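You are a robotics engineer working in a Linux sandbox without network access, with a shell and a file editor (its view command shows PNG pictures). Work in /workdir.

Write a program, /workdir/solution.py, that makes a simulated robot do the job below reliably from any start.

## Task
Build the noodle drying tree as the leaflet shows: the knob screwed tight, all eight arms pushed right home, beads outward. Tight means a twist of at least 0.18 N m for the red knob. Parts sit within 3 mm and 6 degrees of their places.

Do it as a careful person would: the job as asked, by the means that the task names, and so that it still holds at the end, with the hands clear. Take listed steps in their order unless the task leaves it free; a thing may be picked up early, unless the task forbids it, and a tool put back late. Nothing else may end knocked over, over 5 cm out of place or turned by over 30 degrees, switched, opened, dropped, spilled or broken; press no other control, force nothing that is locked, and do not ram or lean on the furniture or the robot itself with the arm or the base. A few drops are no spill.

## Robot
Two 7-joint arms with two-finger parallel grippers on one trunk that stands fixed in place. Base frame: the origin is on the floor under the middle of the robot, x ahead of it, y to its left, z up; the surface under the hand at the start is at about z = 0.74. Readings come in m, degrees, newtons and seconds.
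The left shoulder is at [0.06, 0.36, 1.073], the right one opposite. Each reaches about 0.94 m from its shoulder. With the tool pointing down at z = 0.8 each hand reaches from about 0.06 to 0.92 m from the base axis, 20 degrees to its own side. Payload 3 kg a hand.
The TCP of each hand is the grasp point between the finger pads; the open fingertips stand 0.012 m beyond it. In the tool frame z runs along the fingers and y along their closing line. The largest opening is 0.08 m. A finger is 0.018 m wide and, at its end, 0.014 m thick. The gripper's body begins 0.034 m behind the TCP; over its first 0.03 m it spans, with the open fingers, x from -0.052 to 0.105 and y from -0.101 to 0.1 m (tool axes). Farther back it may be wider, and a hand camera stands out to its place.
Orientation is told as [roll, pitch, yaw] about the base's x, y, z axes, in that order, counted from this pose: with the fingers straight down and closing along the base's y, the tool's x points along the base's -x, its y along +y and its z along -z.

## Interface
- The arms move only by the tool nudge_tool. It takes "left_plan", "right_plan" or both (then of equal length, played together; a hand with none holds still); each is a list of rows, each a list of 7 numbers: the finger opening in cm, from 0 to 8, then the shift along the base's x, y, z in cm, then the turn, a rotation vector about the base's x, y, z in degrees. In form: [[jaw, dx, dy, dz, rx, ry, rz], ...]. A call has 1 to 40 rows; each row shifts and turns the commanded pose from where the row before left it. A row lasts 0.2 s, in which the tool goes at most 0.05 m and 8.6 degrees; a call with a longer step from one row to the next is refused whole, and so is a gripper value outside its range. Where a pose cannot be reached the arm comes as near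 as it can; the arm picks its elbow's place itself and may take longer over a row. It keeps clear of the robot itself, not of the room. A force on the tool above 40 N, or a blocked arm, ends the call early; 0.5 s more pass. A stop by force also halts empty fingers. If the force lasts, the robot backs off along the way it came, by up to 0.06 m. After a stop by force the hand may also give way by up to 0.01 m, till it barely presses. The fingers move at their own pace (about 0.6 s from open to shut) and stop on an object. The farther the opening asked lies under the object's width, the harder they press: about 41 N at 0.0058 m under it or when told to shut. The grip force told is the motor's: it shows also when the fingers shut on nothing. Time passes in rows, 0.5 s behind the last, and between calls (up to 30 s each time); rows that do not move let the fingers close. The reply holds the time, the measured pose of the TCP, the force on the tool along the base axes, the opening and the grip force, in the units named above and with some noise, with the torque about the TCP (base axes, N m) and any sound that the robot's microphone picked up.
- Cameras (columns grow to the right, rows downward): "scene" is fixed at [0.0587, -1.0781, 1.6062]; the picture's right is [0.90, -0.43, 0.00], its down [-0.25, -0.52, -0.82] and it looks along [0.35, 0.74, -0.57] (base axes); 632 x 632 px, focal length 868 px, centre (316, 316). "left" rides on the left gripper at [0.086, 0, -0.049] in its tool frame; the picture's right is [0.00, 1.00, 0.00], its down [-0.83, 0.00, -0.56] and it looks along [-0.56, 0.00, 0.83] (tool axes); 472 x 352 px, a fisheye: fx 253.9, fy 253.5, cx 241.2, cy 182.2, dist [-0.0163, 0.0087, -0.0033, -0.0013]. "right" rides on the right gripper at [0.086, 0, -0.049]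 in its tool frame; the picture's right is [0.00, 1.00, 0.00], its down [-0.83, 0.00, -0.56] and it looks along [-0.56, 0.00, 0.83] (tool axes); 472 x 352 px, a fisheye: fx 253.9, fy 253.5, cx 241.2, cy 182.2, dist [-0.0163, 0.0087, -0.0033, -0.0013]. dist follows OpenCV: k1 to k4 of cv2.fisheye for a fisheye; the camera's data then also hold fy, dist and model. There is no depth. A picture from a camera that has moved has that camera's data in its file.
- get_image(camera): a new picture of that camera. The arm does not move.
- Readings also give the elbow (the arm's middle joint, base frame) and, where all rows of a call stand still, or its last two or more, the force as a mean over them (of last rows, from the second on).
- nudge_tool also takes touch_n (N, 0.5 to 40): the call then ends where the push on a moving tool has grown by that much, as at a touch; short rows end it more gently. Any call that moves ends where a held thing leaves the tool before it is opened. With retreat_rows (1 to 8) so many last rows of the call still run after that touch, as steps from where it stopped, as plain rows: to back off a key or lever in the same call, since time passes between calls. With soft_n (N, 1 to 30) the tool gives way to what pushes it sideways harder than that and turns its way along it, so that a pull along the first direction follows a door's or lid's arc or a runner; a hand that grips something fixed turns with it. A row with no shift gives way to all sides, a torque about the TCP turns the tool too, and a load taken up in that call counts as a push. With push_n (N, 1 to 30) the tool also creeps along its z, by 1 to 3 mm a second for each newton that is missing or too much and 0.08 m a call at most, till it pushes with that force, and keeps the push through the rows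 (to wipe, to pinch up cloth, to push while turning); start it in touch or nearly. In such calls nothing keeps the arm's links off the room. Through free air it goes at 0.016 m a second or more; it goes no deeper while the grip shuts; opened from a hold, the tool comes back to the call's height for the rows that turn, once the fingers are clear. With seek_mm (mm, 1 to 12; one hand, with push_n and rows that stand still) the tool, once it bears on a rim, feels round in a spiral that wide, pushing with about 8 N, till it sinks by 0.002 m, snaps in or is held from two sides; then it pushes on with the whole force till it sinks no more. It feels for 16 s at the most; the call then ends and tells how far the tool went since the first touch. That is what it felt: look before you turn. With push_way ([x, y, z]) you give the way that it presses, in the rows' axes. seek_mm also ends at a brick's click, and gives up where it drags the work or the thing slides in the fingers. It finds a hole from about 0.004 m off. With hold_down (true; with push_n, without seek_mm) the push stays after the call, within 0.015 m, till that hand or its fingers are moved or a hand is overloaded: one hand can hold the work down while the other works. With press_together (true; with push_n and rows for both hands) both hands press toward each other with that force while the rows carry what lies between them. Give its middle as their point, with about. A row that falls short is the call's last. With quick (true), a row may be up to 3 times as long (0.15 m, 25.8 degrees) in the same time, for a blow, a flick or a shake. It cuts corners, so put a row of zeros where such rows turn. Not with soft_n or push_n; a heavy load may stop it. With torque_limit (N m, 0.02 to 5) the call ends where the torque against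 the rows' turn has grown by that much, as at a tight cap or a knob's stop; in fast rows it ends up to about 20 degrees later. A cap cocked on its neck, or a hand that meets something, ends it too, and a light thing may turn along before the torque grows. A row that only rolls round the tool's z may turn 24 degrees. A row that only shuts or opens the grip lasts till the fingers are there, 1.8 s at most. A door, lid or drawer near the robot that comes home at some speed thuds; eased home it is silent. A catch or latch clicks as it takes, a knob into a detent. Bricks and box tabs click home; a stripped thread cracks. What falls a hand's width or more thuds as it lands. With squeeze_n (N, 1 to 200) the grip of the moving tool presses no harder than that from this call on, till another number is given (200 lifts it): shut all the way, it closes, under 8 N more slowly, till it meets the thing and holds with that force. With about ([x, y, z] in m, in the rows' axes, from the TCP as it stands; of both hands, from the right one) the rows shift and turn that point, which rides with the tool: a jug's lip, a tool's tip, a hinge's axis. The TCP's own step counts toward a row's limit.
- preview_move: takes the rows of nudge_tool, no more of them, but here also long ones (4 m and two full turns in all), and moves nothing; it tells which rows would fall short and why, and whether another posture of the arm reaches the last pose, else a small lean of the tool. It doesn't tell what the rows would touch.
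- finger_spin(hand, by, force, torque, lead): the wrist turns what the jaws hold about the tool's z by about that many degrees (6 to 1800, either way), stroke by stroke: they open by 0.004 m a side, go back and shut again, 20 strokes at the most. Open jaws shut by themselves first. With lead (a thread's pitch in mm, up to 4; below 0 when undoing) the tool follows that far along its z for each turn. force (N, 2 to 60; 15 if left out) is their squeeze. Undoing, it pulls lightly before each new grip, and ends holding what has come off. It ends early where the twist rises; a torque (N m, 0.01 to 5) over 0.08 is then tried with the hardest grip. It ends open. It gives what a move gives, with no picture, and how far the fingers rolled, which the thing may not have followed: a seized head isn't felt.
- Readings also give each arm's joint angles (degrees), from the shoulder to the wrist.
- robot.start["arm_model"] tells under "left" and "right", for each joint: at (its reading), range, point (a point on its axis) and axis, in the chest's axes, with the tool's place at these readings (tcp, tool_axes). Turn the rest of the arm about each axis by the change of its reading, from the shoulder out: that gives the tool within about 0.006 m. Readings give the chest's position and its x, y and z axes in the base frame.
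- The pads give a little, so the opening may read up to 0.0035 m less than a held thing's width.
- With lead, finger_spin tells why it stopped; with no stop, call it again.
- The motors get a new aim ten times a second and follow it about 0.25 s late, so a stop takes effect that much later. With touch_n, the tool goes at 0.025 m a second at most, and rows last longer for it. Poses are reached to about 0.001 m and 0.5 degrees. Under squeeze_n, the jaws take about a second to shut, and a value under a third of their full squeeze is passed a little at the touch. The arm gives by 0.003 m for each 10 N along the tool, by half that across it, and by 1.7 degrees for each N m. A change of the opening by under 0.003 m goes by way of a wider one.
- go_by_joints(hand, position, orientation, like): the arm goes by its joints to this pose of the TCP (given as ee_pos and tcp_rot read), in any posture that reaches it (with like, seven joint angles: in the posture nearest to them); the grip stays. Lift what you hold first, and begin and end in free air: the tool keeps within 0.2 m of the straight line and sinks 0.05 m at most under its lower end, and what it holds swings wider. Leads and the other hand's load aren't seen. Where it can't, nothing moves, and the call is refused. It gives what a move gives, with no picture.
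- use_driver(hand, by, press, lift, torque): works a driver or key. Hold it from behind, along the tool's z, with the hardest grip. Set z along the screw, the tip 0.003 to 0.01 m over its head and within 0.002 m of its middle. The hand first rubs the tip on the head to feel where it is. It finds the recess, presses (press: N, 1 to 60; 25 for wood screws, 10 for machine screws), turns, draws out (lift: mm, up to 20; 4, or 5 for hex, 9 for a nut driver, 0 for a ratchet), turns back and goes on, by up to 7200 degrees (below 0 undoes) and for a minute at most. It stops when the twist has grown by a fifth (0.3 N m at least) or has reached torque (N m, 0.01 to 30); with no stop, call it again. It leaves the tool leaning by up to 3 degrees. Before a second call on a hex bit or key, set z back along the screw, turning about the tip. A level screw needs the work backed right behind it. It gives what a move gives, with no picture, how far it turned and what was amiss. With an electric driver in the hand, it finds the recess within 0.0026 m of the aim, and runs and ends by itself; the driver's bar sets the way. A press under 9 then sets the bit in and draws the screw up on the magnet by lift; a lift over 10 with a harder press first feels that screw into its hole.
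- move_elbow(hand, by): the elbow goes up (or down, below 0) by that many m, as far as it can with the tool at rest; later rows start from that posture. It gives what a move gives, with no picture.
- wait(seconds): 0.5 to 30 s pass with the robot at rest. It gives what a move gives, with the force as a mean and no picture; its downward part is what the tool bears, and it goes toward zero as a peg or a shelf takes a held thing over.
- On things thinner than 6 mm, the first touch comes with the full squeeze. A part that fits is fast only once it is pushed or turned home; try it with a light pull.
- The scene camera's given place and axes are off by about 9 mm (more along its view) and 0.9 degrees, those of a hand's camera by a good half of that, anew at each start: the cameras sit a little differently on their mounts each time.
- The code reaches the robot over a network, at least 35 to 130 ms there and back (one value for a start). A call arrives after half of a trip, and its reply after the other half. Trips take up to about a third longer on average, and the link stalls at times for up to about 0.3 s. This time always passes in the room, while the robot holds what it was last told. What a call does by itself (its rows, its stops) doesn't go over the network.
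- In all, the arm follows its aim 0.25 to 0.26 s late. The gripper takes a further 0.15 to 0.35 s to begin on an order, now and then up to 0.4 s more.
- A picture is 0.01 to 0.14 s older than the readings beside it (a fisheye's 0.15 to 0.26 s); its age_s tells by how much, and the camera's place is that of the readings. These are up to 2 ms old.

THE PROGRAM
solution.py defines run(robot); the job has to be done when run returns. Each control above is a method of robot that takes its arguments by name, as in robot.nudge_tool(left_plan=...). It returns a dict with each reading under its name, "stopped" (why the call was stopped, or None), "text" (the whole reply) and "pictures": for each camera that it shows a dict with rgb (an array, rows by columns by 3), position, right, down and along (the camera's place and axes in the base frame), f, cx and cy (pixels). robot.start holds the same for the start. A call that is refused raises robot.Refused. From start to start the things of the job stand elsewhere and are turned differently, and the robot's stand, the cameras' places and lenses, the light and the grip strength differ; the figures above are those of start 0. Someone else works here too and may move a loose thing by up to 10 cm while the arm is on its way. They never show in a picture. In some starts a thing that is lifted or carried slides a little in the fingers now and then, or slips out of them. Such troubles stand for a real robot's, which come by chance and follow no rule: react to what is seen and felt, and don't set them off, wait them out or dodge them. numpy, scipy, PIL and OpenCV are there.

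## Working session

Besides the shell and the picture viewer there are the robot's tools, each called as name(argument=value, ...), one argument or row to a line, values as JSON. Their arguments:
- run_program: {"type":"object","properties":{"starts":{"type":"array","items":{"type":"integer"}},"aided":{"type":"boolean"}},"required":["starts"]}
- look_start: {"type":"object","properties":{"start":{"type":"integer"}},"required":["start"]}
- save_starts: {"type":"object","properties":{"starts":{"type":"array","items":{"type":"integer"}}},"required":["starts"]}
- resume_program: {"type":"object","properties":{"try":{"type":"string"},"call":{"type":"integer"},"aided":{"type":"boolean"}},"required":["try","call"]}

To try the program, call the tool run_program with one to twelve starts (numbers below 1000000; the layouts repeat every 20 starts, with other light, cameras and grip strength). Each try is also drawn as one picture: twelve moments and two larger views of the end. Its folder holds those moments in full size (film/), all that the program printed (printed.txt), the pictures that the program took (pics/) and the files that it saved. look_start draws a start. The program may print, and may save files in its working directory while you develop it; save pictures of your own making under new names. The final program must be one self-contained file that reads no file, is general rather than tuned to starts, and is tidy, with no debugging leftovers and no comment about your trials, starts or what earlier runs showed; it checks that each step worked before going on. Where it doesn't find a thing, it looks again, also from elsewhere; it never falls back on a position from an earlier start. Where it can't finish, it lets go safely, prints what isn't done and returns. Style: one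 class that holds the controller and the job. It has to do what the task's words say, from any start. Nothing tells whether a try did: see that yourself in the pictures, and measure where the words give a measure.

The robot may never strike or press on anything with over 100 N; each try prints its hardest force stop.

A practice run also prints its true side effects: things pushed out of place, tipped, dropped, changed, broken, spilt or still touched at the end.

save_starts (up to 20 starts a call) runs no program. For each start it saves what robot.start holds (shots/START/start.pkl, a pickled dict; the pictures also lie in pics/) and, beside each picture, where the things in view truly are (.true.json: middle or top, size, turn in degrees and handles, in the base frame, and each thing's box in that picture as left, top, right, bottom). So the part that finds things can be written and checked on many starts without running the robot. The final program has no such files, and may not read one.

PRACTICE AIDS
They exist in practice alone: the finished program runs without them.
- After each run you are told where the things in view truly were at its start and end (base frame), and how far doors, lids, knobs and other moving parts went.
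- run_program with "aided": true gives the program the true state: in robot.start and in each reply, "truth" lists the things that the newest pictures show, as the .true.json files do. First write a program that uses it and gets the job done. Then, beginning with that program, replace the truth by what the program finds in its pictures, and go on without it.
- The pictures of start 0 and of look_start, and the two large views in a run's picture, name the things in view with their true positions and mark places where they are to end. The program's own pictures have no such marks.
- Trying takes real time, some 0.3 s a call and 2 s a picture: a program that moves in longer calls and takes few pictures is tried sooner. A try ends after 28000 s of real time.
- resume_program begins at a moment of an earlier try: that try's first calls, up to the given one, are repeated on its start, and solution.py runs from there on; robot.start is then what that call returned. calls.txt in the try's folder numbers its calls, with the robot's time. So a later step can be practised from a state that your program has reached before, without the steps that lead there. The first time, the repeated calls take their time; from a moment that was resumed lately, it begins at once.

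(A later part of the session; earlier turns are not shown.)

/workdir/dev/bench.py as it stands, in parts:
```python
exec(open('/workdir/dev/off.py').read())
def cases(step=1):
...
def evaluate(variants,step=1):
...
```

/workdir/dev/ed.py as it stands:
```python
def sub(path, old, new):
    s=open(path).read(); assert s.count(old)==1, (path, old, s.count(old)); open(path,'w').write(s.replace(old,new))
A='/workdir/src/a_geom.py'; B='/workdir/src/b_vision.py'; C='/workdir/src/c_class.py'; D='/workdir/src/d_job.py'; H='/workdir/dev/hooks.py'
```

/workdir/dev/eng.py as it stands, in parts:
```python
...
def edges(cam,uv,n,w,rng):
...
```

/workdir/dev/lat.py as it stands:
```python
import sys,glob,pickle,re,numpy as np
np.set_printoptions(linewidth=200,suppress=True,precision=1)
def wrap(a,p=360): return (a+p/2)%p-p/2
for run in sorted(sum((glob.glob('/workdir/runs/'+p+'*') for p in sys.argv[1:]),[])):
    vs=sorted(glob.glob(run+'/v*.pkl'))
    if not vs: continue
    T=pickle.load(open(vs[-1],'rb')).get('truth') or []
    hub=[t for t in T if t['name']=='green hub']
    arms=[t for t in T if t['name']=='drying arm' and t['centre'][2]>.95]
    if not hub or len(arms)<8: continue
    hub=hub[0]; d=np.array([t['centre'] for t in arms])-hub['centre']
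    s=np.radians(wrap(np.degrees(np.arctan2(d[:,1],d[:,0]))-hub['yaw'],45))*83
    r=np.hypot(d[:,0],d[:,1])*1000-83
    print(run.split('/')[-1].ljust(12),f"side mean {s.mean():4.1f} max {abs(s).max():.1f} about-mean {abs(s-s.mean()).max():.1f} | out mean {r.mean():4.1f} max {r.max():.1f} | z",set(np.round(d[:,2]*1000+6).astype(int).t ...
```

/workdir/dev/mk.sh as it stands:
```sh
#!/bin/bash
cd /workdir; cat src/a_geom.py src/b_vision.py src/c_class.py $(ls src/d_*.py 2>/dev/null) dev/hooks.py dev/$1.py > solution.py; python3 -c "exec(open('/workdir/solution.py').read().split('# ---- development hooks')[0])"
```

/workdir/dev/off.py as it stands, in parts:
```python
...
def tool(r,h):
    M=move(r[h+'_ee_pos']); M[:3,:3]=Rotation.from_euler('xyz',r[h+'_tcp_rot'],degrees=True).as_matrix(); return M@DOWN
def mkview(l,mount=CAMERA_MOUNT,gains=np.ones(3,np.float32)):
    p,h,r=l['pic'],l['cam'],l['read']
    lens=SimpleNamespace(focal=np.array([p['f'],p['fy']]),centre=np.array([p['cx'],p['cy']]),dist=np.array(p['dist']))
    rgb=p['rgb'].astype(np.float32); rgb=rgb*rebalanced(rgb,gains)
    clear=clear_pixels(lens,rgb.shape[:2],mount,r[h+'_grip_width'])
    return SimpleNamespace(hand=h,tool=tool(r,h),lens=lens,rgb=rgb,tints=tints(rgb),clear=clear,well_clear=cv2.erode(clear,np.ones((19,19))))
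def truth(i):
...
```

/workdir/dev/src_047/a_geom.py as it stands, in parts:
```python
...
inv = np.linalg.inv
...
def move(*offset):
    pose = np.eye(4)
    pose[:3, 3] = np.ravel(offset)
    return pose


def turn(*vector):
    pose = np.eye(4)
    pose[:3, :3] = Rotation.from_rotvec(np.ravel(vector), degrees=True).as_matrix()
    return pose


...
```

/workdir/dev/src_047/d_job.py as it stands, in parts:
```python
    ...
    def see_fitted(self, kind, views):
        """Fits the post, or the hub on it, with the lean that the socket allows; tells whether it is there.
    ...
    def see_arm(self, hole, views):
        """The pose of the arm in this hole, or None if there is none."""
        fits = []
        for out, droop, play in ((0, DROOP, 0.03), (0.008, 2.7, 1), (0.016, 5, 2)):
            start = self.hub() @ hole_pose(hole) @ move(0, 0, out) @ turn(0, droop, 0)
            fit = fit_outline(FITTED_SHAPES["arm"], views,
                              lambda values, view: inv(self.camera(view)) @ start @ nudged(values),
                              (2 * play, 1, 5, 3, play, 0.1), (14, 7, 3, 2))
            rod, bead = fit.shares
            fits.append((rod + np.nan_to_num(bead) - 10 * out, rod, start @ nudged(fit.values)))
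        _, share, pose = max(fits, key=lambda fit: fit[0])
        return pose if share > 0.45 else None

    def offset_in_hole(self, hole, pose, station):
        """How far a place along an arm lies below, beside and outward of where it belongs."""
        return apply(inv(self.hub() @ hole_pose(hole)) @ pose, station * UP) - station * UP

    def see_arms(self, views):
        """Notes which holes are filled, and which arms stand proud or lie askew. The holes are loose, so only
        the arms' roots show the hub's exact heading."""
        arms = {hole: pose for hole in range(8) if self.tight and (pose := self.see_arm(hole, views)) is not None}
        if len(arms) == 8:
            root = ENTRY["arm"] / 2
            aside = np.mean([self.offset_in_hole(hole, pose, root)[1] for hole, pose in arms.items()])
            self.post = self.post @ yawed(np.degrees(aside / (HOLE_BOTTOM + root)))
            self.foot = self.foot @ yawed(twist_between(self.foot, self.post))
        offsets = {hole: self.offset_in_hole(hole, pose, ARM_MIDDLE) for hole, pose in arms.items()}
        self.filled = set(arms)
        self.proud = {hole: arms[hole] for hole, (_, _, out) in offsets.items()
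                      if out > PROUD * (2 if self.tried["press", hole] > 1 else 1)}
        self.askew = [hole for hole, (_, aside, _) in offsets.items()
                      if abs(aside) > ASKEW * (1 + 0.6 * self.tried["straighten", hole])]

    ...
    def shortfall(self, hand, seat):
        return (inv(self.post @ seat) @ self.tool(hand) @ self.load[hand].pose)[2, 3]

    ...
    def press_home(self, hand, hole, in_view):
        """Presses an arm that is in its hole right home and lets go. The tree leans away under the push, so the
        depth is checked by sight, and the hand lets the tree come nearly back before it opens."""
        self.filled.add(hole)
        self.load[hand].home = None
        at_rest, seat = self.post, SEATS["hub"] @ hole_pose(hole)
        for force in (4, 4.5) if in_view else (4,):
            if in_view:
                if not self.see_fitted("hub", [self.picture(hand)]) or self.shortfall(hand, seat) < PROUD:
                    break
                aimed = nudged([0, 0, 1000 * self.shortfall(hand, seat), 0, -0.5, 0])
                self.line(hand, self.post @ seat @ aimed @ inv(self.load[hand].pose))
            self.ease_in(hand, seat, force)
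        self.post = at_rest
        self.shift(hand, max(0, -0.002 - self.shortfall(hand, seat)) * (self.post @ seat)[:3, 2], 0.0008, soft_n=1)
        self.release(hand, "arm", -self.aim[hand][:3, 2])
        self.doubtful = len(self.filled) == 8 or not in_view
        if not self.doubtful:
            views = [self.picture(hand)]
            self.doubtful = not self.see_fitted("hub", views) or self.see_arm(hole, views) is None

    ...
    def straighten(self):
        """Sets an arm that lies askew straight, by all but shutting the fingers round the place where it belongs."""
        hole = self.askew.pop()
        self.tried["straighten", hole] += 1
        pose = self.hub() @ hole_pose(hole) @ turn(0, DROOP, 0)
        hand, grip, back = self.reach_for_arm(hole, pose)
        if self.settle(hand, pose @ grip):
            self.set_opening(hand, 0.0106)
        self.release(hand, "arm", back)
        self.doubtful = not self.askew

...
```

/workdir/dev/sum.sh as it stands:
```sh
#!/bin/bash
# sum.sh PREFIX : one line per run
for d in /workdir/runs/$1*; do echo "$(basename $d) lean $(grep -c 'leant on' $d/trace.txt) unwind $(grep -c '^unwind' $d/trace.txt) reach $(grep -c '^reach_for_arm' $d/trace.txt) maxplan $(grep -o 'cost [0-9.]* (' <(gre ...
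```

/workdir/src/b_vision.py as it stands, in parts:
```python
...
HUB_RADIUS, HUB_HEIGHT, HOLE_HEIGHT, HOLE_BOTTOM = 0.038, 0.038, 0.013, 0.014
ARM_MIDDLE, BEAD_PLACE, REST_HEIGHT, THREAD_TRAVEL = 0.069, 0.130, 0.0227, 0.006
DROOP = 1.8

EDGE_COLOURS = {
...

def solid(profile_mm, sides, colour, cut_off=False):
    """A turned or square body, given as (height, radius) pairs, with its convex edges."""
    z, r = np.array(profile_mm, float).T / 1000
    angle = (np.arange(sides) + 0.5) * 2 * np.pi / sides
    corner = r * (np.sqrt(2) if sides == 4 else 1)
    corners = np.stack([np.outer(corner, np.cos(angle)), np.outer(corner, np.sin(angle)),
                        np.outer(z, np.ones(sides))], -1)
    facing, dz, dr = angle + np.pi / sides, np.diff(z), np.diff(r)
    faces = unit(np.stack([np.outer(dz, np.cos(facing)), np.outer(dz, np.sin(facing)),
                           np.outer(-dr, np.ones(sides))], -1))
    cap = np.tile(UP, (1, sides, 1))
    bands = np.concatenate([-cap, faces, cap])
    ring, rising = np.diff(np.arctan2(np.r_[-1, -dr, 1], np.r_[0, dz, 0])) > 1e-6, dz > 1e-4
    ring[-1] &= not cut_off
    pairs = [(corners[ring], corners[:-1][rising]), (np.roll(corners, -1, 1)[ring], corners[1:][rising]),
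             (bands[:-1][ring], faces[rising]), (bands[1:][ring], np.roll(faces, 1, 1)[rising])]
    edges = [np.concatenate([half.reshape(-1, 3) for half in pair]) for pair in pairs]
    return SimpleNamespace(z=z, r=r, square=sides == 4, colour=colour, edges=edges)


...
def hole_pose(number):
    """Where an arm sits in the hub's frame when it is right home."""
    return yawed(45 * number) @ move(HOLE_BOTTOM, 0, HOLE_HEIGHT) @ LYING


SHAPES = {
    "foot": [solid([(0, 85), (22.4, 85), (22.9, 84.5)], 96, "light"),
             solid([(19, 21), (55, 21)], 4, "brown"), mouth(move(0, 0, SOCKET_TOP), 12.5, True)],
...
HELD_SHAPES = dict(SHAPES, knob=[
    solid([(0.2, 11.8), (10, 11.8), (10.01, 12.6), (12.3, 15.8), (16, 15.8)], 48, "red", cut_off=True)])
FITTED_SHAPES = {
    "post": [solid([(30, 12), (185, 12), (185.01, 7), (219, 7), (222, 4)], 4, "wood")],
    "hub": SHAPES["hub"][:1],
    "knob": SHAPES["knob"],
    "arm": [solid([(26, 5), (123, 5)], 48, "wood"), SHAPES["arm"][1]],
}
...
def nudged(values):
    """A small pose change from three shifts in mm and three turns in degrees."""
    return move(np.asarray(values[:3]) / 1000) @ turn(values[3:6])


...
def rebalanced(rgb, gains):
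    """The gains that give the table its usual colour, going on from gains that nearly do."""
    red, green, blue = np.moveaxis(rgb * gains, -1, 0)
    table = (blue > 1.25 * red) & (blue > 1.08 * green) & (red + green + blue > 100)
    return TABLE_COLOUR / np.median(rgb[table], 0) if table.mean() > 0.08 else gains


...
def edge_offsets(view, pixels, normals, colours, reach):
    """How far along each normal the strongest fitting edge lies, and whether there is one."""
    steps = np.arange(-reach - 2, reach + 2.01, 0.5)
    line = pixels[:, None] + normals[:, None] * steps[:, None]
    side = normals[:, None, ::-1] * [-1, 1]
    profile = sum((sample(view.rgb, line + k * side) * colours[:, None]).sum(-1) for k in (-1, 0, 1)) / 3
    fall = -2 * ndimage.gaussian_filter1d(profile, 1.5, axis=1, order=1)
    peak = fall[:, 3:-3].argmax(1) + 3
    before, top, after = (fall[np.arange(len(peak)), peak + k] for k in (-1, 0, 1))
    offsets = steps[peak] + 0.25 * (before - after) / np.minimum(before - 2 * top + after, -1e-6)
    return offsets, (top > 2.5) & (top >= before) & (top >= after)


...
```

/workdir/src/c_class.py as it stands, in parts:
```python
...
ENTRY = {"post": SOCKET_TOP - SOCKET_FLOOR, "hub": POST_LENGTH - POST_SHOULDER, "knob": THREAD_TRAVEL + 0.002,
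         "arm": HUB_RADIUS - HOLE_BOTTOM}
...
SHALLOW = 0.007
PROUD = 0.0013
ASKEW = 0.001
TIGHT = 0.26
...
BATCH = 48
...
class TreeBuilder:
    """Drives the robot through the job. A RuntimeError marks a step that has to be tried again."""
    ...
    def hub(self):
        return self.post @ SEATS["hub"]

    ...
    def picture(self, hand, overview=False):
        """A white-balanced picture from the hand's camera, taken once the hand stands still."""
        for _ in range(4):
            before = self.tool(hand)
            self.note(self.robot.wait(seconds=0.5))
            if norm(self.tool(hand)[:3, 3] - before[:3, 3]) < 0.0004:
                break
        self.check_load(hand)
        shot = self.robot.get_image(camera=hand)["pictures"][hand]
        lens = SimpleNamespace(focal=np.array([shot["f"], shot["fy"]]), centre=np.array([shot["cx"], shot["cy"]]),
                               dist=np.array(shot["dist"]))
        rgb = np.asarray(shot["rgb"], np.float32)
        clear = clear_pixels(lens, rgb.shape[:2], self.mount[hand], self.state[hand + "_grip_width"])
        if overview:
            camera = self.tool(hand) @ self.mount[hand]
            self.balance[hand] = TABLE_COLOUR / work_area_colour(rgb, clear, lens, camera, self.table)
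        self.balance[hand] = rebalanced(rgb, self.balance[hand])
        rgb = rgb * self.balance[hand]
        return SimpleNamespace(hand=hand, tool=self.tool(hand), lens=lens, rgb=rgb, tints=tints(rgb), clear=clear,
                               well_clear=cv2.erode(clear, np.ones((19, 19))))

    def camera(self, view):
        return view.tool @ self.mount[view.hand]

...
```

```bash
cd /workdir; cp -r src dev/src_059; cat > /tmp/e.py <<'E'
import sys; sys.path.insert(0,'/workdir/dev')
from ed import *
sub(B,'''def solid(profile_mm, sides, colour, cut_off=False):
    """A turned or square body, given as (height, radius) pairs, with its convex edges."""''','''def solid(profile_mm, sides, colour, cut_off=()):
    """A turned or square body, given as (height, radius) pairs, with its convex edges but those that are cut off."""''')
sub(B,'''    ring[-1] &= not cut_off
''','''    ring[list(cut_off)] = False
''')
sub(B,'''48, "red", cut_off=True)])''','''48, "red", cut_off=[-1])])''')
sub(B,'''"arm": [solid([(26, 5), (123, 5)], 48, "wood"), SHAPES["arm"][1]],''','''"arm": [solid([(26, 5), (123, 5)], 48, "wood", cut_off=[0, -1]), SHAPES["arm"][1]],''')
sub(B,'''    steps = np.arange(-reach - 2, reach + 2.01, 0.5)
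''','''    steps = np.arange(-reach - 2, reach + 2.01, 0.5)
    colours = colours - (colours @ (view.gains - view.gains.mean()))[:, None] / (3 * view.gains)
''')
sub(B,'''    """How far along each normal the strongest fitting edge lies, and whether there is one."""''','''    """How far along each normal the strongest fitting edge lies, and whether there is one. The camera draws hue
    more coarsely than brightness, so what the white balance mixed of the one into the other is taken out."""''')
sub(C,'''        return SimpleNamespace(hand=hand, tool=self.tool(hand), lens=lens, rgb=rgb, tints=tints(rgb), clear=clear,
                               well_clear=cv2.erode(clear, np.ones((19, 19))))''','''        return SimpleNamespace(hand=hand, tool=self.tool(hand), lens=lens, rgb=rgb, gains=self.balance[hand],
                               tints=tints(rgb), clear=clear, well_clear=cv2.erode(clear, np.ones((19, 19))))''')
s=open(D).read(); a=s.index('        fits = []\n        for out, droop, play in'); b=s.index('    def offset_in_hole')
s=s[:a]+'''        fits = []
        for out, droop in ((0, DROOP), (0.008, 3.3), (0.016, 5)):
            lip, beyond = self.hub() @ hole_pose(hole) @ drooping(droop), move(0, 0, out - ENTRY["arm"])
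            fit = fit_outline(FITTED_SHAPES["arm"], views,
                              lambda values, view: inv(self.camera(view)) @ lip @ nudged(values) @ beyond,
                              (0.5, 1, 5, 3, 0.7 + 80 * out, 0.1), (14, 7, 4, 4))
            rod, bead = fit.shares
            fits.append((rod + np.nan_to_num(bead), rod, lip @ nudged(fit.values) @ beyond))
            if rod > 0.5 and not bead < 0.55:
                return fits[-1][2]
        _, share, pose = max(fits, key=lambda fit: fit[0])
        return pose if share > 0.35 else None

'''+s[b:]
s=s.replace('''        pose = self.hub() @ hole_pose(hole) @ turn(0, DROOP, 0)
''','''        pose = self.hub() @ hole_pose(hole) @ drooping(DROOP) @ move(0, 0, -ENTRY["arm"])
''')
open(D,'w').write(s)
sub(B,'''DROOP = 1.8
''','''DROOP = 2.2
''')
sub(B,'''SHAPES = {
    "foot"''','''def drooping(angle):
    """From an arm's seat to the hole's lip, over which the arm hangs down by this angle."""
    return move(-0.0004, 0, HUB_RADIUS - HOLE_BOTTOM) @ turn(0, angle, 0)


SHAPES = {
    "foot"''')
s=open('/workdir/dev/off.py').read()
s=s.replace("rgb=rgb*rebalanced(rgb,gains)","gains=rebalanced(rgb,gains); rgb=rgb*gains").replace("lens=lens,rgb=rgb,","lens=lens,rgb=rgb,gains=gains,")
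open('/workdir/dev/off.py','w').write(s)
E
python3 /tmp/e.py; grep -n DROOP src/*.py; cat > dev/var3.py <<'E'
exec(open('/workdir/dev/bench.py').read().split("if __name__")[0])
if sys.argv[1]=='leak':
    _v=vload
    def vload(*a):
        v=_v(*a); v.gains=np.ones(3); return v
SH=[]; _f=fit_outline
def fit_outline(shape,*a):
    r=_f(shape,*a)
    if shape is FITTED_SHAPES['arm']: SH.append(r.shares)
    return r
P_,N_=[],[]
def see(b,k,vs):
    SH.clear(); p=TreeBuilder.see_arm(b,k,vs); (P_ if p is not None else N_).append([*max(SH,key=lambda s:s[0]),len(SH)]); return p
out=evaluate({sys.argv[1]:see})
print('present rod,bead,n',np.nanpercentile(P_,[0,1,10,50,99],axis=0).T.round(2).tolist(),'absent',np.nanmax(N_,0),len(N_))
for e in sorted(out[sys.argv[1]][0],key=lambda e:-abs(e[2]-e[4]+.55))[:4]: print(e[0],e[1],np.round(e[2:],1))
E=np.array([e[2:] for e in out[sys.argv[1]][0]]); h=E[:,2]<1.2; print('home seen',E[h,0].mean(),E[h,0].std(),np.percentile(E[h,0],[90,95,99]))
E
export OMP_NUM_THREADS=1 OPENBLAS_NUM_THREADS=1; python3 dev/var3.py leak > /tmp/a.txt & python3 dev/var3.py fixed > /tmp/b.txt; wait; cat /tmp/a.txt /tmp/b.txt
```

```text
src/b_vision.py:9:DROOP = 2.2
src/d_job.py:37:        for out, droop in ((0, DROOP), (0.008, 3.3), (0.016, 5)):
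src/d_job.py:489:        pose = self.hub() @ hole_pose(hole) @ drooping(DROOP) @ move(0, 0, -ENTRY["arm"])
leak                   n892 miss 0 false 0 radial mean -0.50 sd 0.58 p99 1.49 max 3.2 | side sd 0.45 max 1.5 | home seen p99 0.79 max 3.6 proud(9) seen [0.7 1.2 1.4 1.4 1.5 1.5 1.6 3.2]
present rod,bead,n [[0.43, 0.63, 0.85, 0.93, 0.99], [0.62, 0.74, 0.87, 0.96, 1.0], [1.0, 1.0, 1.0, 1.0, 1.0]] absent [0.14 0.21 3.  ] 28
059_start107#565 3 [3.6 0.1 0.4 0.3]
047_start74#530 5 [2.  0.3 0.1 0.9]
059_start1090#589 1 [-1.6  2.1  1.2  2.5]
059_start1127#557 3 [-1.1 -0.1  1.3  0.1]
home seen -0.23191836491432888 0.4233054568307206 [0.22 0.38 0.81]
fixed                  n892 miss 0 false 0 radial mean -0.51 sd 0.56 p99 1.47 max 2.8 | side sd 0.45 max 1.4 | home seen p99 0.68 max 2.0 proud(9) seen [0.7 1.2 1.4 1.4 1.5 1.5 1.6 3.2]
present rod,bead,n [[0.78, 0.84, 0.88, 0.93, 0.99], [0.65, 0.78, 0.88, 0.97, 1.0], [1.0, 1.0, 1.0, 1.0, 1.0]] absent [0.15 0.22 3.  ] 28
047_start74#530 5 [2.  0.3 0.1 0.9]
059_start1090#589 1 [-1.6  2.   1.2  2.5]
059_start1090#589 0 [-1.7  0.9  0.6  1.3]
047_start69#476 4 [ 0.5 -0.2 -0.6 -0.6]
home seen -0.24153718935450796 0.39783223056865125 [0.22 0.35 0.69]
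```

```bash
cd /workdir; grep -n "^plan_arm" runs/059_start1090/trace.txt | cut -c1-140; grep "picture.*TRUE" runs/059_start1090/trace.txt | grep -o "#[0-9]*\| [37]:[-0-9.]*/[0-9]" | tr '\n' ' ' | sed 's/#/\n#/g' | awk 'NF>1{k=$2 $3; if(k!=p)print; p=k}' | head -24 | tr '\n' ';'; echo; sed -n 675,700p runs/059_start1090/trace.txt | cut -c1-175 | grep -v offset
```

```text
290:plan_arm right hole 0 rod 7 grip [-2.8 -2.3 88.4]z[0.7  0.59 0.41]x-140.0 roll -40 cost 7.6 (3.5s)
360:plan_arm left hole 1 rod 4 grip [-2.9  2.4 81.4]z[ 0.72 -0.6  -0.34]x140.0 roll 40 cost 1.0 (1.7s)
400:plan_arm right hole 2 rod 2 grip [-3.4  1.6 81.4]z[ 0.85 -0.4  -0.34]x155.0 roll 25 cost 0.6 (1.5s)
440:plan_arm right hole 3 rod 0 grip [-3.8  0.  81.4]z[ 0.94  0.   -0.34]x180.0 roll 0 cost 0.0 (1.2s)
479:plan_arm right hole 7 rod 0 grip [-2.2 -3.1 81.4]z[ 0.54  0.77 -0.34]x-125.0 roll -55 cost 1.4 (1.0s)
522:plan_arm right hole 6 rod 0 grip [-3.8  0.  81.4]z[ 0.94  0.   -0.34]x180.0 roll 0 cost 0.0 (1.3s)
560:plan_arm left hole 5 rod 0 grip [-3.4 -1.6 81.4]z[ 0.85  0.4  -0.34]x-155.0 roll -25 cost 0.7 (1.0s)
603:plan_arm left hole 4 rod 0 grip [-3.8  0.  81.4]z[ 0.94  0.   -0.34]x180.0 roll 0 cost 0.0 (0.5s)
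#401  3:0.2/0 ;#406  3:2.4/3 ;#433  3:1.6/5  7:6.8/1 ;#438  3:2.3/2  7:6.0/4 ;#461  3:3.1/3  7:5.2/3 ;#466  3:1.6/2  7:6.0/4 ;#494  3:2.4/2  7:6.0/4 ;#499  3:1.6/3  7:6.0/3 ;#524  3:3.1/1  7:5.2/5 ;#533  3:1.6/3  7:6.0/3 ;#564  3:2.3/3  7:3.8/3 ;#593  3:2.9/3  7:-0.2/2 ;#627  3:2.9/3  7:0.2/2 ;#659  3:2.3/3  7:0.7/2 ;#718  3:2.3/3  7:-0.0/2 ;#761  3:2.3/3  7:0.7/2 ;
reach_for_arm 7 right grip [-3.7 -0.  88.4]z[0.91 0.   0.41]x-180.0 goal [ 839.8 -162.7  961.9]z[ 0.28 -0.21 -0.94]x-37.5 (0.9s)
  #548 t1111 nudge_ r n6 p[ 832.2 -156.2  984. ] F[-1.6, 0.3, -0.2] w0.0224 q[   5   48   21   65  -38   62 -108] {'touch_n': 6}  
  #549 t1112 nudge_ r n2 p[ 832.4 -156.9  987. ] F[0.9, -0.6, 0.5] w0.0224 q[   4   48   21   66  -38   61 -108]   
  #550 t1113 nudge_ r n2 p[ 831.2 -156.7  988. ] F[0.0, -0.2, -0.6] w0.0224 q[   4   48   22   65  -37   62 -109]   
  #551 t1115 nudge_ r n8 p[ 839.5 -163.5  961.6] F[0.9, 0.8, 0.7] w0.0224 q[   4   50   21   64  -38   60 -109] {'touch_n': 3}  
  #552 t1117 nudge_ r n4 p[ 839.5 -163.5  961.6] F[0.6, -0.3, 0.2] w0.009 q[   4   50   21   64  -38   60 -109]   
shortfall 5.7 (0.0s)
  #553 t1120 nudge_ r n12 p[ 834.8 -159.4  964.3] F[2.5, -1.9, 1.5] w0.009 q[   5   49   20   66  -39   59 -107] {'push_n': 4, 'push_way': [-0.7762587243641154, 0.630411268916
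shortfall -0.6 (0.0s)
  #554 t1123 nudge_ r n12 p[ 833.3 -158.6  965.5] F[3.2, -1.7, 1.2] w0.009 q[   5   48   20   67  -39   59 -106] {'push_n': 4, 'push_way': [-0.7762587243641154, 0.630411268916
shortfall -2.3 (0.0s)
  #555 t1126 nudge_ r n12 p[ 832.7 -157.9  966.2] F[2.4, -2.6, 0.9] w0.009 q[   5   48   20   68  -40   59 -106] {'push_n': 4, 'push_way': [-0.7762587243641154, 0.630411268916
shortfall -3.2 (0.0s)
  #556 t1129 nudge_ r n12 p[ 832.4 -156.9  966.7] F[4.3, -2.6, 1.3] w0.009 q[   6   48   20   68  -40   58 -106] {'push_n': 4, 'push_way': [-0.7762587243641154, 0.630411268916
shortfall -4.0 (0.0s)
  #557 t1132 nudge_ r n12 p[ 832.3 -156.8  966.7] F[1.8, -1.4, 0.9] w0.009 q[   6   48   20   68  -40   58 -106] {'push_n': 4, 'push_way': [-0.7762587243641154, 0.630411268916
shortfall -4.2 (0.0s)
shortfall -4.2 (0.0s)
  #558 t1133 nudge_ r n4 p[ 832.9 -157.9  966.8] F[0.5, 0.1, -2.3] w0.009 q[   6   48   20   68  -40   58 -106] {'soft_n': 1}  
  #559 t1135 nudge_ r n4 p[ 833.1 -157.9  967.1] F[-0.4, -0.1, 1.2] w0.0218 q[   6   48   20   68  -40   58 -106]   
  #560 t1137 nudge_ r n7 p[ 818.7 -146.3 1012.9] F[0.5, 0.2, 0.7] w0.0218 q[   6   43   21   69  -39   62 -106]   
STEP call 560 t1137
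  #562 t1140 nudge_ r n11 p[ 759.2 -121.9 1102.1] F[-0.4, 0.5, -0.3] w0.0799 q[  1  38  25  64  -8  79 -68]   
  #564 picture 90 right  TRUE hub [755. -96.] 96.0 4:0.6/2 1:-0.4/2 5:1.0/2 0:0.5/2 3:2.3/3 2:-0.6/2 6:0.6/2 7:3.8/3
  #566 t1147 nudge_ r n20 p[ 733.7  -80.3 1102. ] F[-0.4, -0.6, 0.3] w0.0799 q[23 32  2 69 -9 76 72]   
  #568 picture 91 right  TRUE hub [755. -96.] 96.0 4:0.6/2 1:-0.4/2 5:1.0/2 0:0.5/2 3:2.3/3 2:-0.6/2 6:0.6/2 7:3.8/3
```

```bash
cd /workdir; sed -n '456,477p;496,520p' runs/059_start1090/trace.txt | sed -E "s/q\[[^]]*\]//; s/'push_way.*//; s/ +/ /g" | cut -c1-170
```

```text
see_fitted hub True sup 0.90 sh[0.9] sc 0.14 d[ 0. -0. 0. -0.02 -0.11 -0. ] hub [754.3 -93. 949.7]z[-0. 0.02 1. ]x6.4 (0.0s)
 #394 t827 nudge_ r n10 p[650.5 -9.4 962.3] F[0.0, 0.3, 0.2] w0.0088 {'touch_n': 5} 
 #395 t828 nudge_ r n3 p[655.6 -14.6 964. ] F[-0.1, -0.1, 0.9] w0.0088 {'touch_n': 6} 
 #396 t830 nudge_ r n2 p[655.5 -13.5 965. ] F[0.6, 0.3, -0.5] w0.0088 
shortfall 31.4 (0.0s)
 #397 t833 nudge_ r n40 p[668.1 -23.7 966.2] F[-0.9, 0.4, 0.3] w0.0088 {'touch_n': 3} row 15 (right hand): touch 
shortfall 15.2 (0.0s)
 #398 t836 nudge_ r n12 p[677.3 -31.5 966.2] F[-0.7, -0.5, -0.2] w0.0088 {'push_n': 3.5, 
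shortfall 3.2 (0.0s)
 #399 t839 nudge_ r n12 p[686.2 -39. 967. ] F[-2.8, 0.5, -0.2] w0.0088 {'push_n': 3.5, 
shortfall -8.5 (0.0s)
 #401 picture 65 right drying arm in tool [10.54 -0.08 7.03] tilt 90 TRUE hub [761. -99.] 96.0 1:-0.4/3 0:0.4/4 3:0.2/0 2:0.5/1
see_fitted hub True sup 0.89 sh[0.89] sc 0.35 d[ 0.02 -0.02 -0.01 2.15 1.54 -0. ] hub [760. -99.3 949.6]z[ 0.03 -0.01 1. ]x6.4 (0.0s)
shortfall 0.3 (0.0s)
shortfall -8.8 (0.0s)
 #402 t843 nudge_ r n10 p[682.6 -33.7 966.3] F[-1.3, -0.5, 0.0] w0.0088 {'soft_n': 1} 
 #403 t845 nudge_ r n4 p[682.6 -33.6 966.3] F[-0.6, 0.5, 0.2] w0.0218 
 #404 t847 nudge_ r n7 p[ 670.6 -22.1 1013.2] F[0.7, -1.1, 0.9] w0.0218 
 #406 picture 66 right drying arm in tool [ 6.65 4.75 59.06] tilt 93 TRUE hub [755. -96.] 96.0 1:-0.4/2 0:-0.6/2 3:2.4/3 2:0.5/2
see_fitted hub True sup 0.81 sh[0.81] sc 0.47 d[ 0. -0.01 -0. 0.92 -0.04 0. ] hub [754.5 -95.9 949.7]z[-0. 0.01 1. ]x6.4 (0.0s)
see_arm 3 rel [ 0.14 -0.32 4.42] [-0.09 3.04] (0.1s)
fit_arm DONE arm 4 call 406 (2.0s)
see_fitted hub True sup 0.63 sh[0.63] sc 0.48 d[ 0. -0. -0. -0. 0.06 -0. ] hub [755.5 -95.2 949.7]z[0.01 0.01 1. ]x6.4 (0.0s)
 #424 t879 nudge_ r n10 p[ 858.8 -182.9 966.5] F[0.1, 0.3, 1.2] w0.0087 {'touch_n': 5} 
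 #425 t881 nudge_ r n3 p[ 854. -179.4 967.7] F[-0.5, -0.5, -0.3] w0.0087 {'touch_n': 6} 
 #426 t882 nudge_ r n2 p[ 852.2 -177.6 967.5] F[-0.9, 0.2, 0.4] w0.0087 
shortfall 30.6 (0.0s)
 #427 t885 nudge_ r n40 p[ 839.5 -166.7 966.6] F[1.7, -1.1, -0.4] w0.0087 {'touch_n': 3} row 16 (right hand): touch 
shortfall 13.9 (0.0s)
 #428 t888 nudge_ r n12 p[ 837.4 -164.3 967. ] F[1.9, -0.7, -2.3] w0.0087 {'push_n': 3.5, 
shortfall 10.7 (0.0s)
 #429 t891 nudge_ r n12 p[ 830.8 -159. 965.6] F[2.3, -0.1, -1.8] w0.0087 {'push_n': 3.5, 
shortfall 2.2 (0.0s)
 #430 t894 nudge_ r n12 p[ 829. -157.1 965.7] F[2.3, -0.9, 0.8] w0.0087 {'push_n': 3.5, 
shortfall -0.4 (0.0s)
 #431 t898 nudge_ r n12 p[ 828.3 -156.9 965.7] F[2.7, -2.0, 0.9] w0.0087 {'push_n': 3.5, 
shortfall -1.0 (0.0s)
 #433 picture 70 right drying arm in tool [11.89 -0.53 8.31] tilt 91 TRUE hub [748. -91.] 96.0 1:0.2/2 0:0.3/1 3:1.6/5 2:-0.6/4 7:6.8/1
see_fitted hub False sup 0.34 sh[0.34] sc inf d[-0.02 0.02 0.01 -1.45 -1.61 -0. ] hub [755.5 -95.2 949.7]z[0.01 0.01 1. ]x6.4 (0.0s)
shortfall -1.1 (0.0s)
 #434 t900 nudge_ r n2 p[ 828.2 -156.8 965.7] F[2.5, -2.4, -0.3] w0.0087 {'soft_n': 1} 
 #435 t901 nudge_ r n4 p[ 827.1 -155.8 965.8] F[0.1, 0.0, -0.7] w0.0229 
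 #436 t903 nudge_ r n7 p[ 816.7 -196.5 992.4] F[0.6, -0.6, 1.1] w0.0229 
 #438 picture 71 right drying arm in tool [ 0.12 -2.33 57.46] tilt 94 TRUE hub [758. -96.] 96.0 1:1.0/3 0:0.4/3 3:2.3/2 2:0.5/2 7:6.0/4
see_fitted hub True sup 0.57 sh[0.57] sc 0.87 d[ 0.01 -0. -0. 0.03 1.01 -0. ] hub [758.8 -95. 949.7]z[0.02 0.01 1. ]x6.4 (0.0s)
see_arm 7 rel [-0.04 0.4 8.03] [-1.46 3.47] (0.1s)
fit_arm DONE arm 5 call 438 (1.7s)
```

```bash
cd /workdir; cat > /tmp/e.py <<'E'
import sys; sys.path.insert(0,'/workdir/dev')
from ed import *
sub(C,'''PROUD = 0.0013
''','''NEARLY_HOME = 0.0013
PROUD = 0.0009
''')
sub(D,'''                if not self.see_fitted("hub", [self.picture(hand)]) or self.shortfall(hand, seat) < PROUD:''','''                if not self.see_fitted("hub", [self.picture(hand)]) or self.shortfall(hand, seat) < NEARLY_HOME:''')
sub(D,'''if out > PROUD * (2 if self.tried["press", hole] > 1 else 1)}''','''if out > PROUD * (1 + 0.5 * self.tried["press", hole])}''')
E
python3 /tmp/e.py; dev/mk.sh r2; awk 'length>120 {print FILENAME": "FNR}' src/*.py
```

```text
(no output)
```

run_program(
  starts=[107,1090,1050,1089,1006,1030],
  aided=true,
)

```text
start 107: the program ran to its end; ended at 989 s after 545 calls; force stops 0; side effects: none; picture: runs/060_start107/film.png
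truly, at the start (base frame, m): marble foot middle [0.497, -0.107, 0.767], turned 158.0 degrees; square post middle [0.703, 0.23, 0.752], turned 113.0 degrees; green hub middle [0.683, -0.117, 0.759], turned 47.0 degrees; drying arm middle [0.477, 0.165, 0.763], turned -57.0 degrees; drying arm middle [0.498, 0.132, 0.763], turned -57.0 degrees; drying arm middle [0.519, 0.1, 0.763], turned -57.0 degrees; drying arm middle [0.539, 0.068, 0.763], turned -57.0 degrees; drying arm middle [0.628, -0.302, 0.763], turned -102.0 degrees; drying arm middle [0.619, -0.341, 0.763], turned -102.0 degrees; drying arm middle [0.611, -0.378, 0.763], turned -102.0 degrees; drying arm middle [0.603, -0.414, 0.763], turned -102.0 degrees; red knob middle [0.554, -0.486, 0.757], turned -57.0 degrees; notched rest middle [0.513, 0.12, 0.751], turned -57.0 degrees; notched rest middle [0.621, -0.36, 0.751], turned -102.0 degrees
truly, at the end (base frame, m): marble foot middle [0.497, -0.107, 0.767], turned 158.0 degrees; square post middle [0.497, -0.108, 0.88], turned -113.0 degrees; green hub middle [0.497, -0.107, 0.969], turned -22.0 degrees; drying arm middle [0.42, -0.075, 0.961], turned 68.0 degrees; drying arm middle [0.42, -0.139, 0.961], turned 113.0 degrees; drying arm middle [0.465, -0.031, 0.961], turned 23.0 degrees; drying arm middle [0.466, -0.185, 0.961], turned 159.0 degrees; drying arm middle [0.574, -0.139, 0.961], turned -112.0 degrees; drying arm middle [0.529, -0.184, 0.961], turned -158.0 degrees; drying arm middle [0.574, -0.076, 0.961], turned -68.0 degrees; drying arm middle [0.528, -0.03, 0.961], turned -21.0 degrees; red knob middle [0.497, -0.108, 1.005], turned -95.0 degrees
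The drying tree is built.
#171 the hub no longer lies where it was

start 1090: the program ran to its end; ended at 1209 s after 607 calls; force stops 0; side effects: none; picture: runs/060_start1090/film.png
truly, at the start (base frame, m): marble foot middle [0.755, -0.096, 0.767], turned -84.0 degrees; square post middle [0.817, 0.129, 0.752], turned 100.0 degrees; green hub middle [0.847, -0.302, 0.759], turned 76.0 degrees; drying arm middle [0.657, 0.311, 0.763], turned -91.0 degrees; drying arm middle [0.656, 0.271, 0.763], turned -91.0 degrees; drying arm middle [0.656, 0.233, 0.763], turned -91.0 degrees; drying arm middle [0.655, 0.195, 0.763], turned -91.0 degrees; drying arm middle [0.683, -0.298, 0.763], turned -81.0 degrees; drying arm middle [0.689, -0.338, 0.763], turned -81.0 degrees; drying arm middle [0.695, -0.375, 0.763], turned -81.0 degrees; drying arm middle [0.701, -0.411, 0.763], turned -81.0 degrees; red knob middle [0.682, -0.497, 0.757], turned -74.0 degrees; notched rest middle [0.698, -0.355, 0.751], turned -81.0 degrees; notched rest middle [0.662, 0.253, 0.751], turned -91.0 degrees
truly, at the end (base frame, m): marble foot middle [0.755, -0.096, 0.767], turned -84.0 degrees; square post middle [0.755, -0.096, 0.88], turned 6.0 degrees; green hub middle [0.754, -0.097, 0.969], turned 96.0 degrees; drying arm middle [0.702, -0.162, 0.961], turned 140.0 degrees; drying arm middle [0.672, -0.106, 0.961], turned 96.0 degrees; drying arm middle [0.806, -0.031, 0.961], turned -37.0 degrees; drying arm middle [0.837, -0.088, 0.961], turned -88.0 degrees; drying arm middle [0.819, -0.149, 0.961], turned -131.0 degrees; drying arm middle [0.746, -0.014, 0.961], turned 6.0 degrees; drying arm middle [0.69, -0.044, 0.961], turned 51.0 degrees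; drying arm middle [0.763, -0.179, 0.961], turned -173.0 degrees; red knob middle [0.755, -0.096, 1.005], turned -82.0 degrees
The drying tree is built.

start 1050: the program ran to its end; ended at 1101 s after 546 calls; force stops 0; side effects: none; picture: runs/060_start1050/film.png
truly, at the start (base frame, m): marble foot middle [0.755, -0.096, 0.767], turned -84.0 degrees; square post middle [0.817, 0.129, 0.752], turned 100.0 degrees; green hub middle [0.847, -0.302, 0.759], turned 76.0 degrees; drying arm middle [0.657, 0.311, 0.763], turned -91.0 degrees; drying arm middle [0.656, 0.271, 0.763], turned -91.0 degrees; drying arm middle [0.656, 0.233, 0.763], turned -91.0 degrees; drying arm middle [0.655, 0.195, 0.763], turned -91.0 degrees; drying arm middle [0.683, -0.298, 0.763], turned -81.0 degrees; drying arm middle [0.689, -0.338, 0.763], turned -81.0 degrees; drying arm middle [0.695, -0.375, 0.763], turned -81.0 degrees; drying arm middle [0.701, -0.411, 0.763], turned -81.0 degrees; red knob middle [0.682, -0.497, 0.757], turned -74.0 degrees; notched rest middle [0.662, 0.253, 0.751], turned -91.0 degrees; notched rest middle [0.698, -0.355, 0.751], turned -81.0 degrees
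truly, at the end (base frame, m): marble foot middle [0.755, -0.096, 0.767], turned -84.0 degrees; square post middle [0.755, -0.096, 0.88], turned 6.0 degrees; green hub middle [0.755, -0.096, 0.969], turned 96.0 degrees; drying arm middle [0.806, -0.031, 0.961], turned -35.0 degrees; drying arm middle [0.672, -0.105, 0.961], turned 96.0 degrees; drying arm middle [0.703, -0.162, 0.961], turned 142.0 degrees; drying arm middle [0.838, -0.088, 0.961], turned -87.0 degrees; drying arm middle [0.69, -0.044, 0.961], turned 51.0 degrees; drying arm middle [0.746, -0.014, 0.961], turned 6.0 degrees; drying arm middle [0.82, -0.148, 0.961], turned -132.0 degrees; drying arm middle [0.764, -0.179, 0.961], turned -173.0 degrees; red knob middle [0.755, -0.096, 1.005], turned -81.0 degrees
The drying tree is built.

start 1089: the program ran to its end; ended at 999 s after 500 calls; force stops 0; side effects: none; picture: runs/060_start1089/film.png
truly, at the start (base frame, m): marble foot middle [0.58, 0.023, 0.767], turned 120.0 degrees; square post middle [0.648, 0.275, 0.752], turned 77.0 degrees; green hub middle [0.603, -0.257, 0.759], turned 60.0 degrees; drying arm middle [0.418, 0.335, 0.763], turned -82.0 degrees; drying arm middle [0.424, 0.296, 0.763], turned -82.0 degrees; drying arm middle [0.43, 0.258, 0.763], turned -82.0 degrees; drying arm middle [0.435, 0.22, 0.763], turned -82.0 degrees; drying arm middle [0.368, -0.157, 0.763], turned -71.0 degrees; drying arm middle [0.381, -0.194, 0.763], turned -71.0 degrees; drying arm middle [0.394, -0.23, 0.763], turned -71.0 degrees; drying arm middle [0.406, -0.264, 0.763], turned -71.0 degrees; red knob middle [0.579, -0.431, 0.757], turned 50.0 degrees; notched rest middle [0.433, 0.278, 0.751], turned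 -82.0 degrees; leaflet middle [0.821, -0.027, 0.873], turned -93.0 degrees; notched rest middle [0.393, -0.209, 0.751], turned -71.0 degrees
truly, at the end (base frame, m): marble foot middle [0.58, 0.023, 0.767], turned 120.0 degrees; square post middle [0.58, 0.023, 0.88], turned 30.0 degrees; green hub middle [0.579, 0.023, 0.969], turned 30.0 degrees; drying arm middle [0.557, -0.057, 0.961], turned 165.0 degrees; drying arm middle [0.507, -0.018, 0.961], turned 119.0 degrees; drying arm middle [0.602, 0.103, 0.961], turned -16.0 degrees; drying arm middle [0.538, 0.095, 0.961], turned 29.0 degrees; drying arm middle [0.499, 0.045, 0.961], turned 74.0 degrees; drying arm middle [0.66, 0.002, 0.961], turned -106.0 degrees; drying arm middle [0.651, 0.065, 0.961], turned -60.0 degrees; drying arm middle [0.621, -0.049, 0.961], turned -150.0 degrees; red knob middle [0.58, 0.023, 1.005], turned 61.0 degrees
The drying tree is built.

start 1006: the program ran to its end; ended at 1022 s after 536 calls; force stops 0; side effects: none; picture: runs/060_start1006/film.png
truly, at the start (base frame, m): marble foot middle [0.74, 0.014, 0.767], turned 51.0 degrees; square post middle [0.81, 0.291, 0.752], turned 58.0 degrees; green hub middle [0.524, -0.003, 0.759], turned 135.0 degrees; drying arm middle [0.637, 0.357, 0.763], turned -108.0 degrees; drying arm middle [0.624, 0.319, 0.763], turned -108.0 degrees; drying arm middle [0.613, 0.283, 0.763], turned -108.0 degrees; drying arm middle [0.601, 0.247, 0.763], turned -108.0 degrees; drying arm middle [0.512, -0.214, 0.763], turned -82.0 degrees; drying arm middle [0.517, -0.254, 0.763], turned -82.0 degrees; drying arm middle [0.523, -0.291, 0.763], turned -82.0 degrees; drying arm middle [0.528, -0.327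, 0.763], turned -82.0 degrees; red knob middle [0.6, -0.404, 0.757], turned 51.0 degrees; notched rest middle [0.526, -0.271, 0.751], turned -82.0 degrees; notched rest middle [0.625, 0.3, 0.751], turned -108.0 degrees; leaflet middle [0.998, -0.096, 0.873], turned -88.0 degrees
truly, at the end (base frame, m): marble foot middle [0.74, 0.014, 0.767], turned 51.0 degrees; square post middle [0.74, 0.014, 0.88], turned 51.0 degrees; green hub middle [0.741, 0.015, 0.969], turned 51.0 degrees; drying arm middle [0.689, -0.051, 0.961], turned 142.0 degrees; drying arm middle [0.658, 0.005, 0.961], turned 96.0 degrees; drying arm middle [0.792, 0.08, 0.961], turned -38.0 degrees; drying arm middle [0.731, 0.097, 0.961], turned 7.0 degrees; drying arm middle [0.75, -0.068, 0.961], turned -173.0 degrees; drying arm middle [0.823, 0.024, 0.961], turned -81.0 degrees; drying arm middle [0.806, -0.037, 0.961], turned -132.0 degrees; drying arm middle [0.675, 0.066, 0.961], turned 52.0 degrees; red knob middle [0.74, 0.014, 1.005], turned -6.0 degrees
The drying tree is built.

start 1030: the program ran to its end; ended at 1375 s after 696 calls; force stops 0; side effects: none; picture: runs/060_start1030/film.png
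truly, at the start (base frame, m): marble foot middle [0.755, -0.096, 0.767], turned -84.0 degrees; square post middle [0.817, 0.129, 0.752], turned 100.0 degrees; green hub middle [0.847, -0.302, 0.759], turned 76.0 degrees; drying arm middle [0.657, 0.311, 0.763], turned -91.0 degrees; drying arm middle [0.656, 0.271, 0.763], turned -91.0 degrees; drying arm middle [0.656, 0.233, 0.763], turned -91.0 degrees; drying arm middle [0.655, 0.195, 0.763], turned -91.0 degrees; drying arm middle [0.683, -0.298, 0.763], turned -81.0 degrees; drying arm middle [0.689, -0.338, 0.763], turned -81.0 degrees; drying arm middle [0.695, -0.375, 0.763], turned -81.0 degrees; drying arm middle [0.701, -0.411, 0.763], turned -81.0 degrees; red knob middle [0.682, -0.497, 0.757], turned -74.0 degrees; notched rest middle [0.662, 0.253, 0.751], turned -91.0 degrees; notched rest middle [0.698, -0.355, 0.751], turned -81.0 degrees
truly, at the end (base frame, m): marble foot middle [0.755, -0.096, 0.767], turned -84.0 degrees; square post middle [0.754, -0.096, 0.88], turned 6.0 degrees; green hub middle [0.754, -0.096, 0.969], turned 96.0 degrees; drying arm middle [0.806, -0.03, 0.961], turned -35.0 degrees; drying arm middle [0.672, -0.105, 0.961], turned 96.0 degrees; drying arm middle [0.702, -0.161, 0.961], turned 140.0 degrees; drying arm middle [0.837, -0.086, 0.961], turned -87.0 degrees; drying arm middle [0.764, -0.179, 0.961], turned -175.0 degrees; drying arm middle [0.745, -0.013, 0.961], turned 7.0 degrees; drying arm middle [0.689, -0.044, 0.961], turned 51.0 degrees; drying arm middle [0.819, -0.149, 0.961], turned -131.0 degrees; red knob middle [0.754, -0.096, 1.005], turned -87.0 degrees
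The drying tree is built.
#470 the arm does not go onto its seat
```

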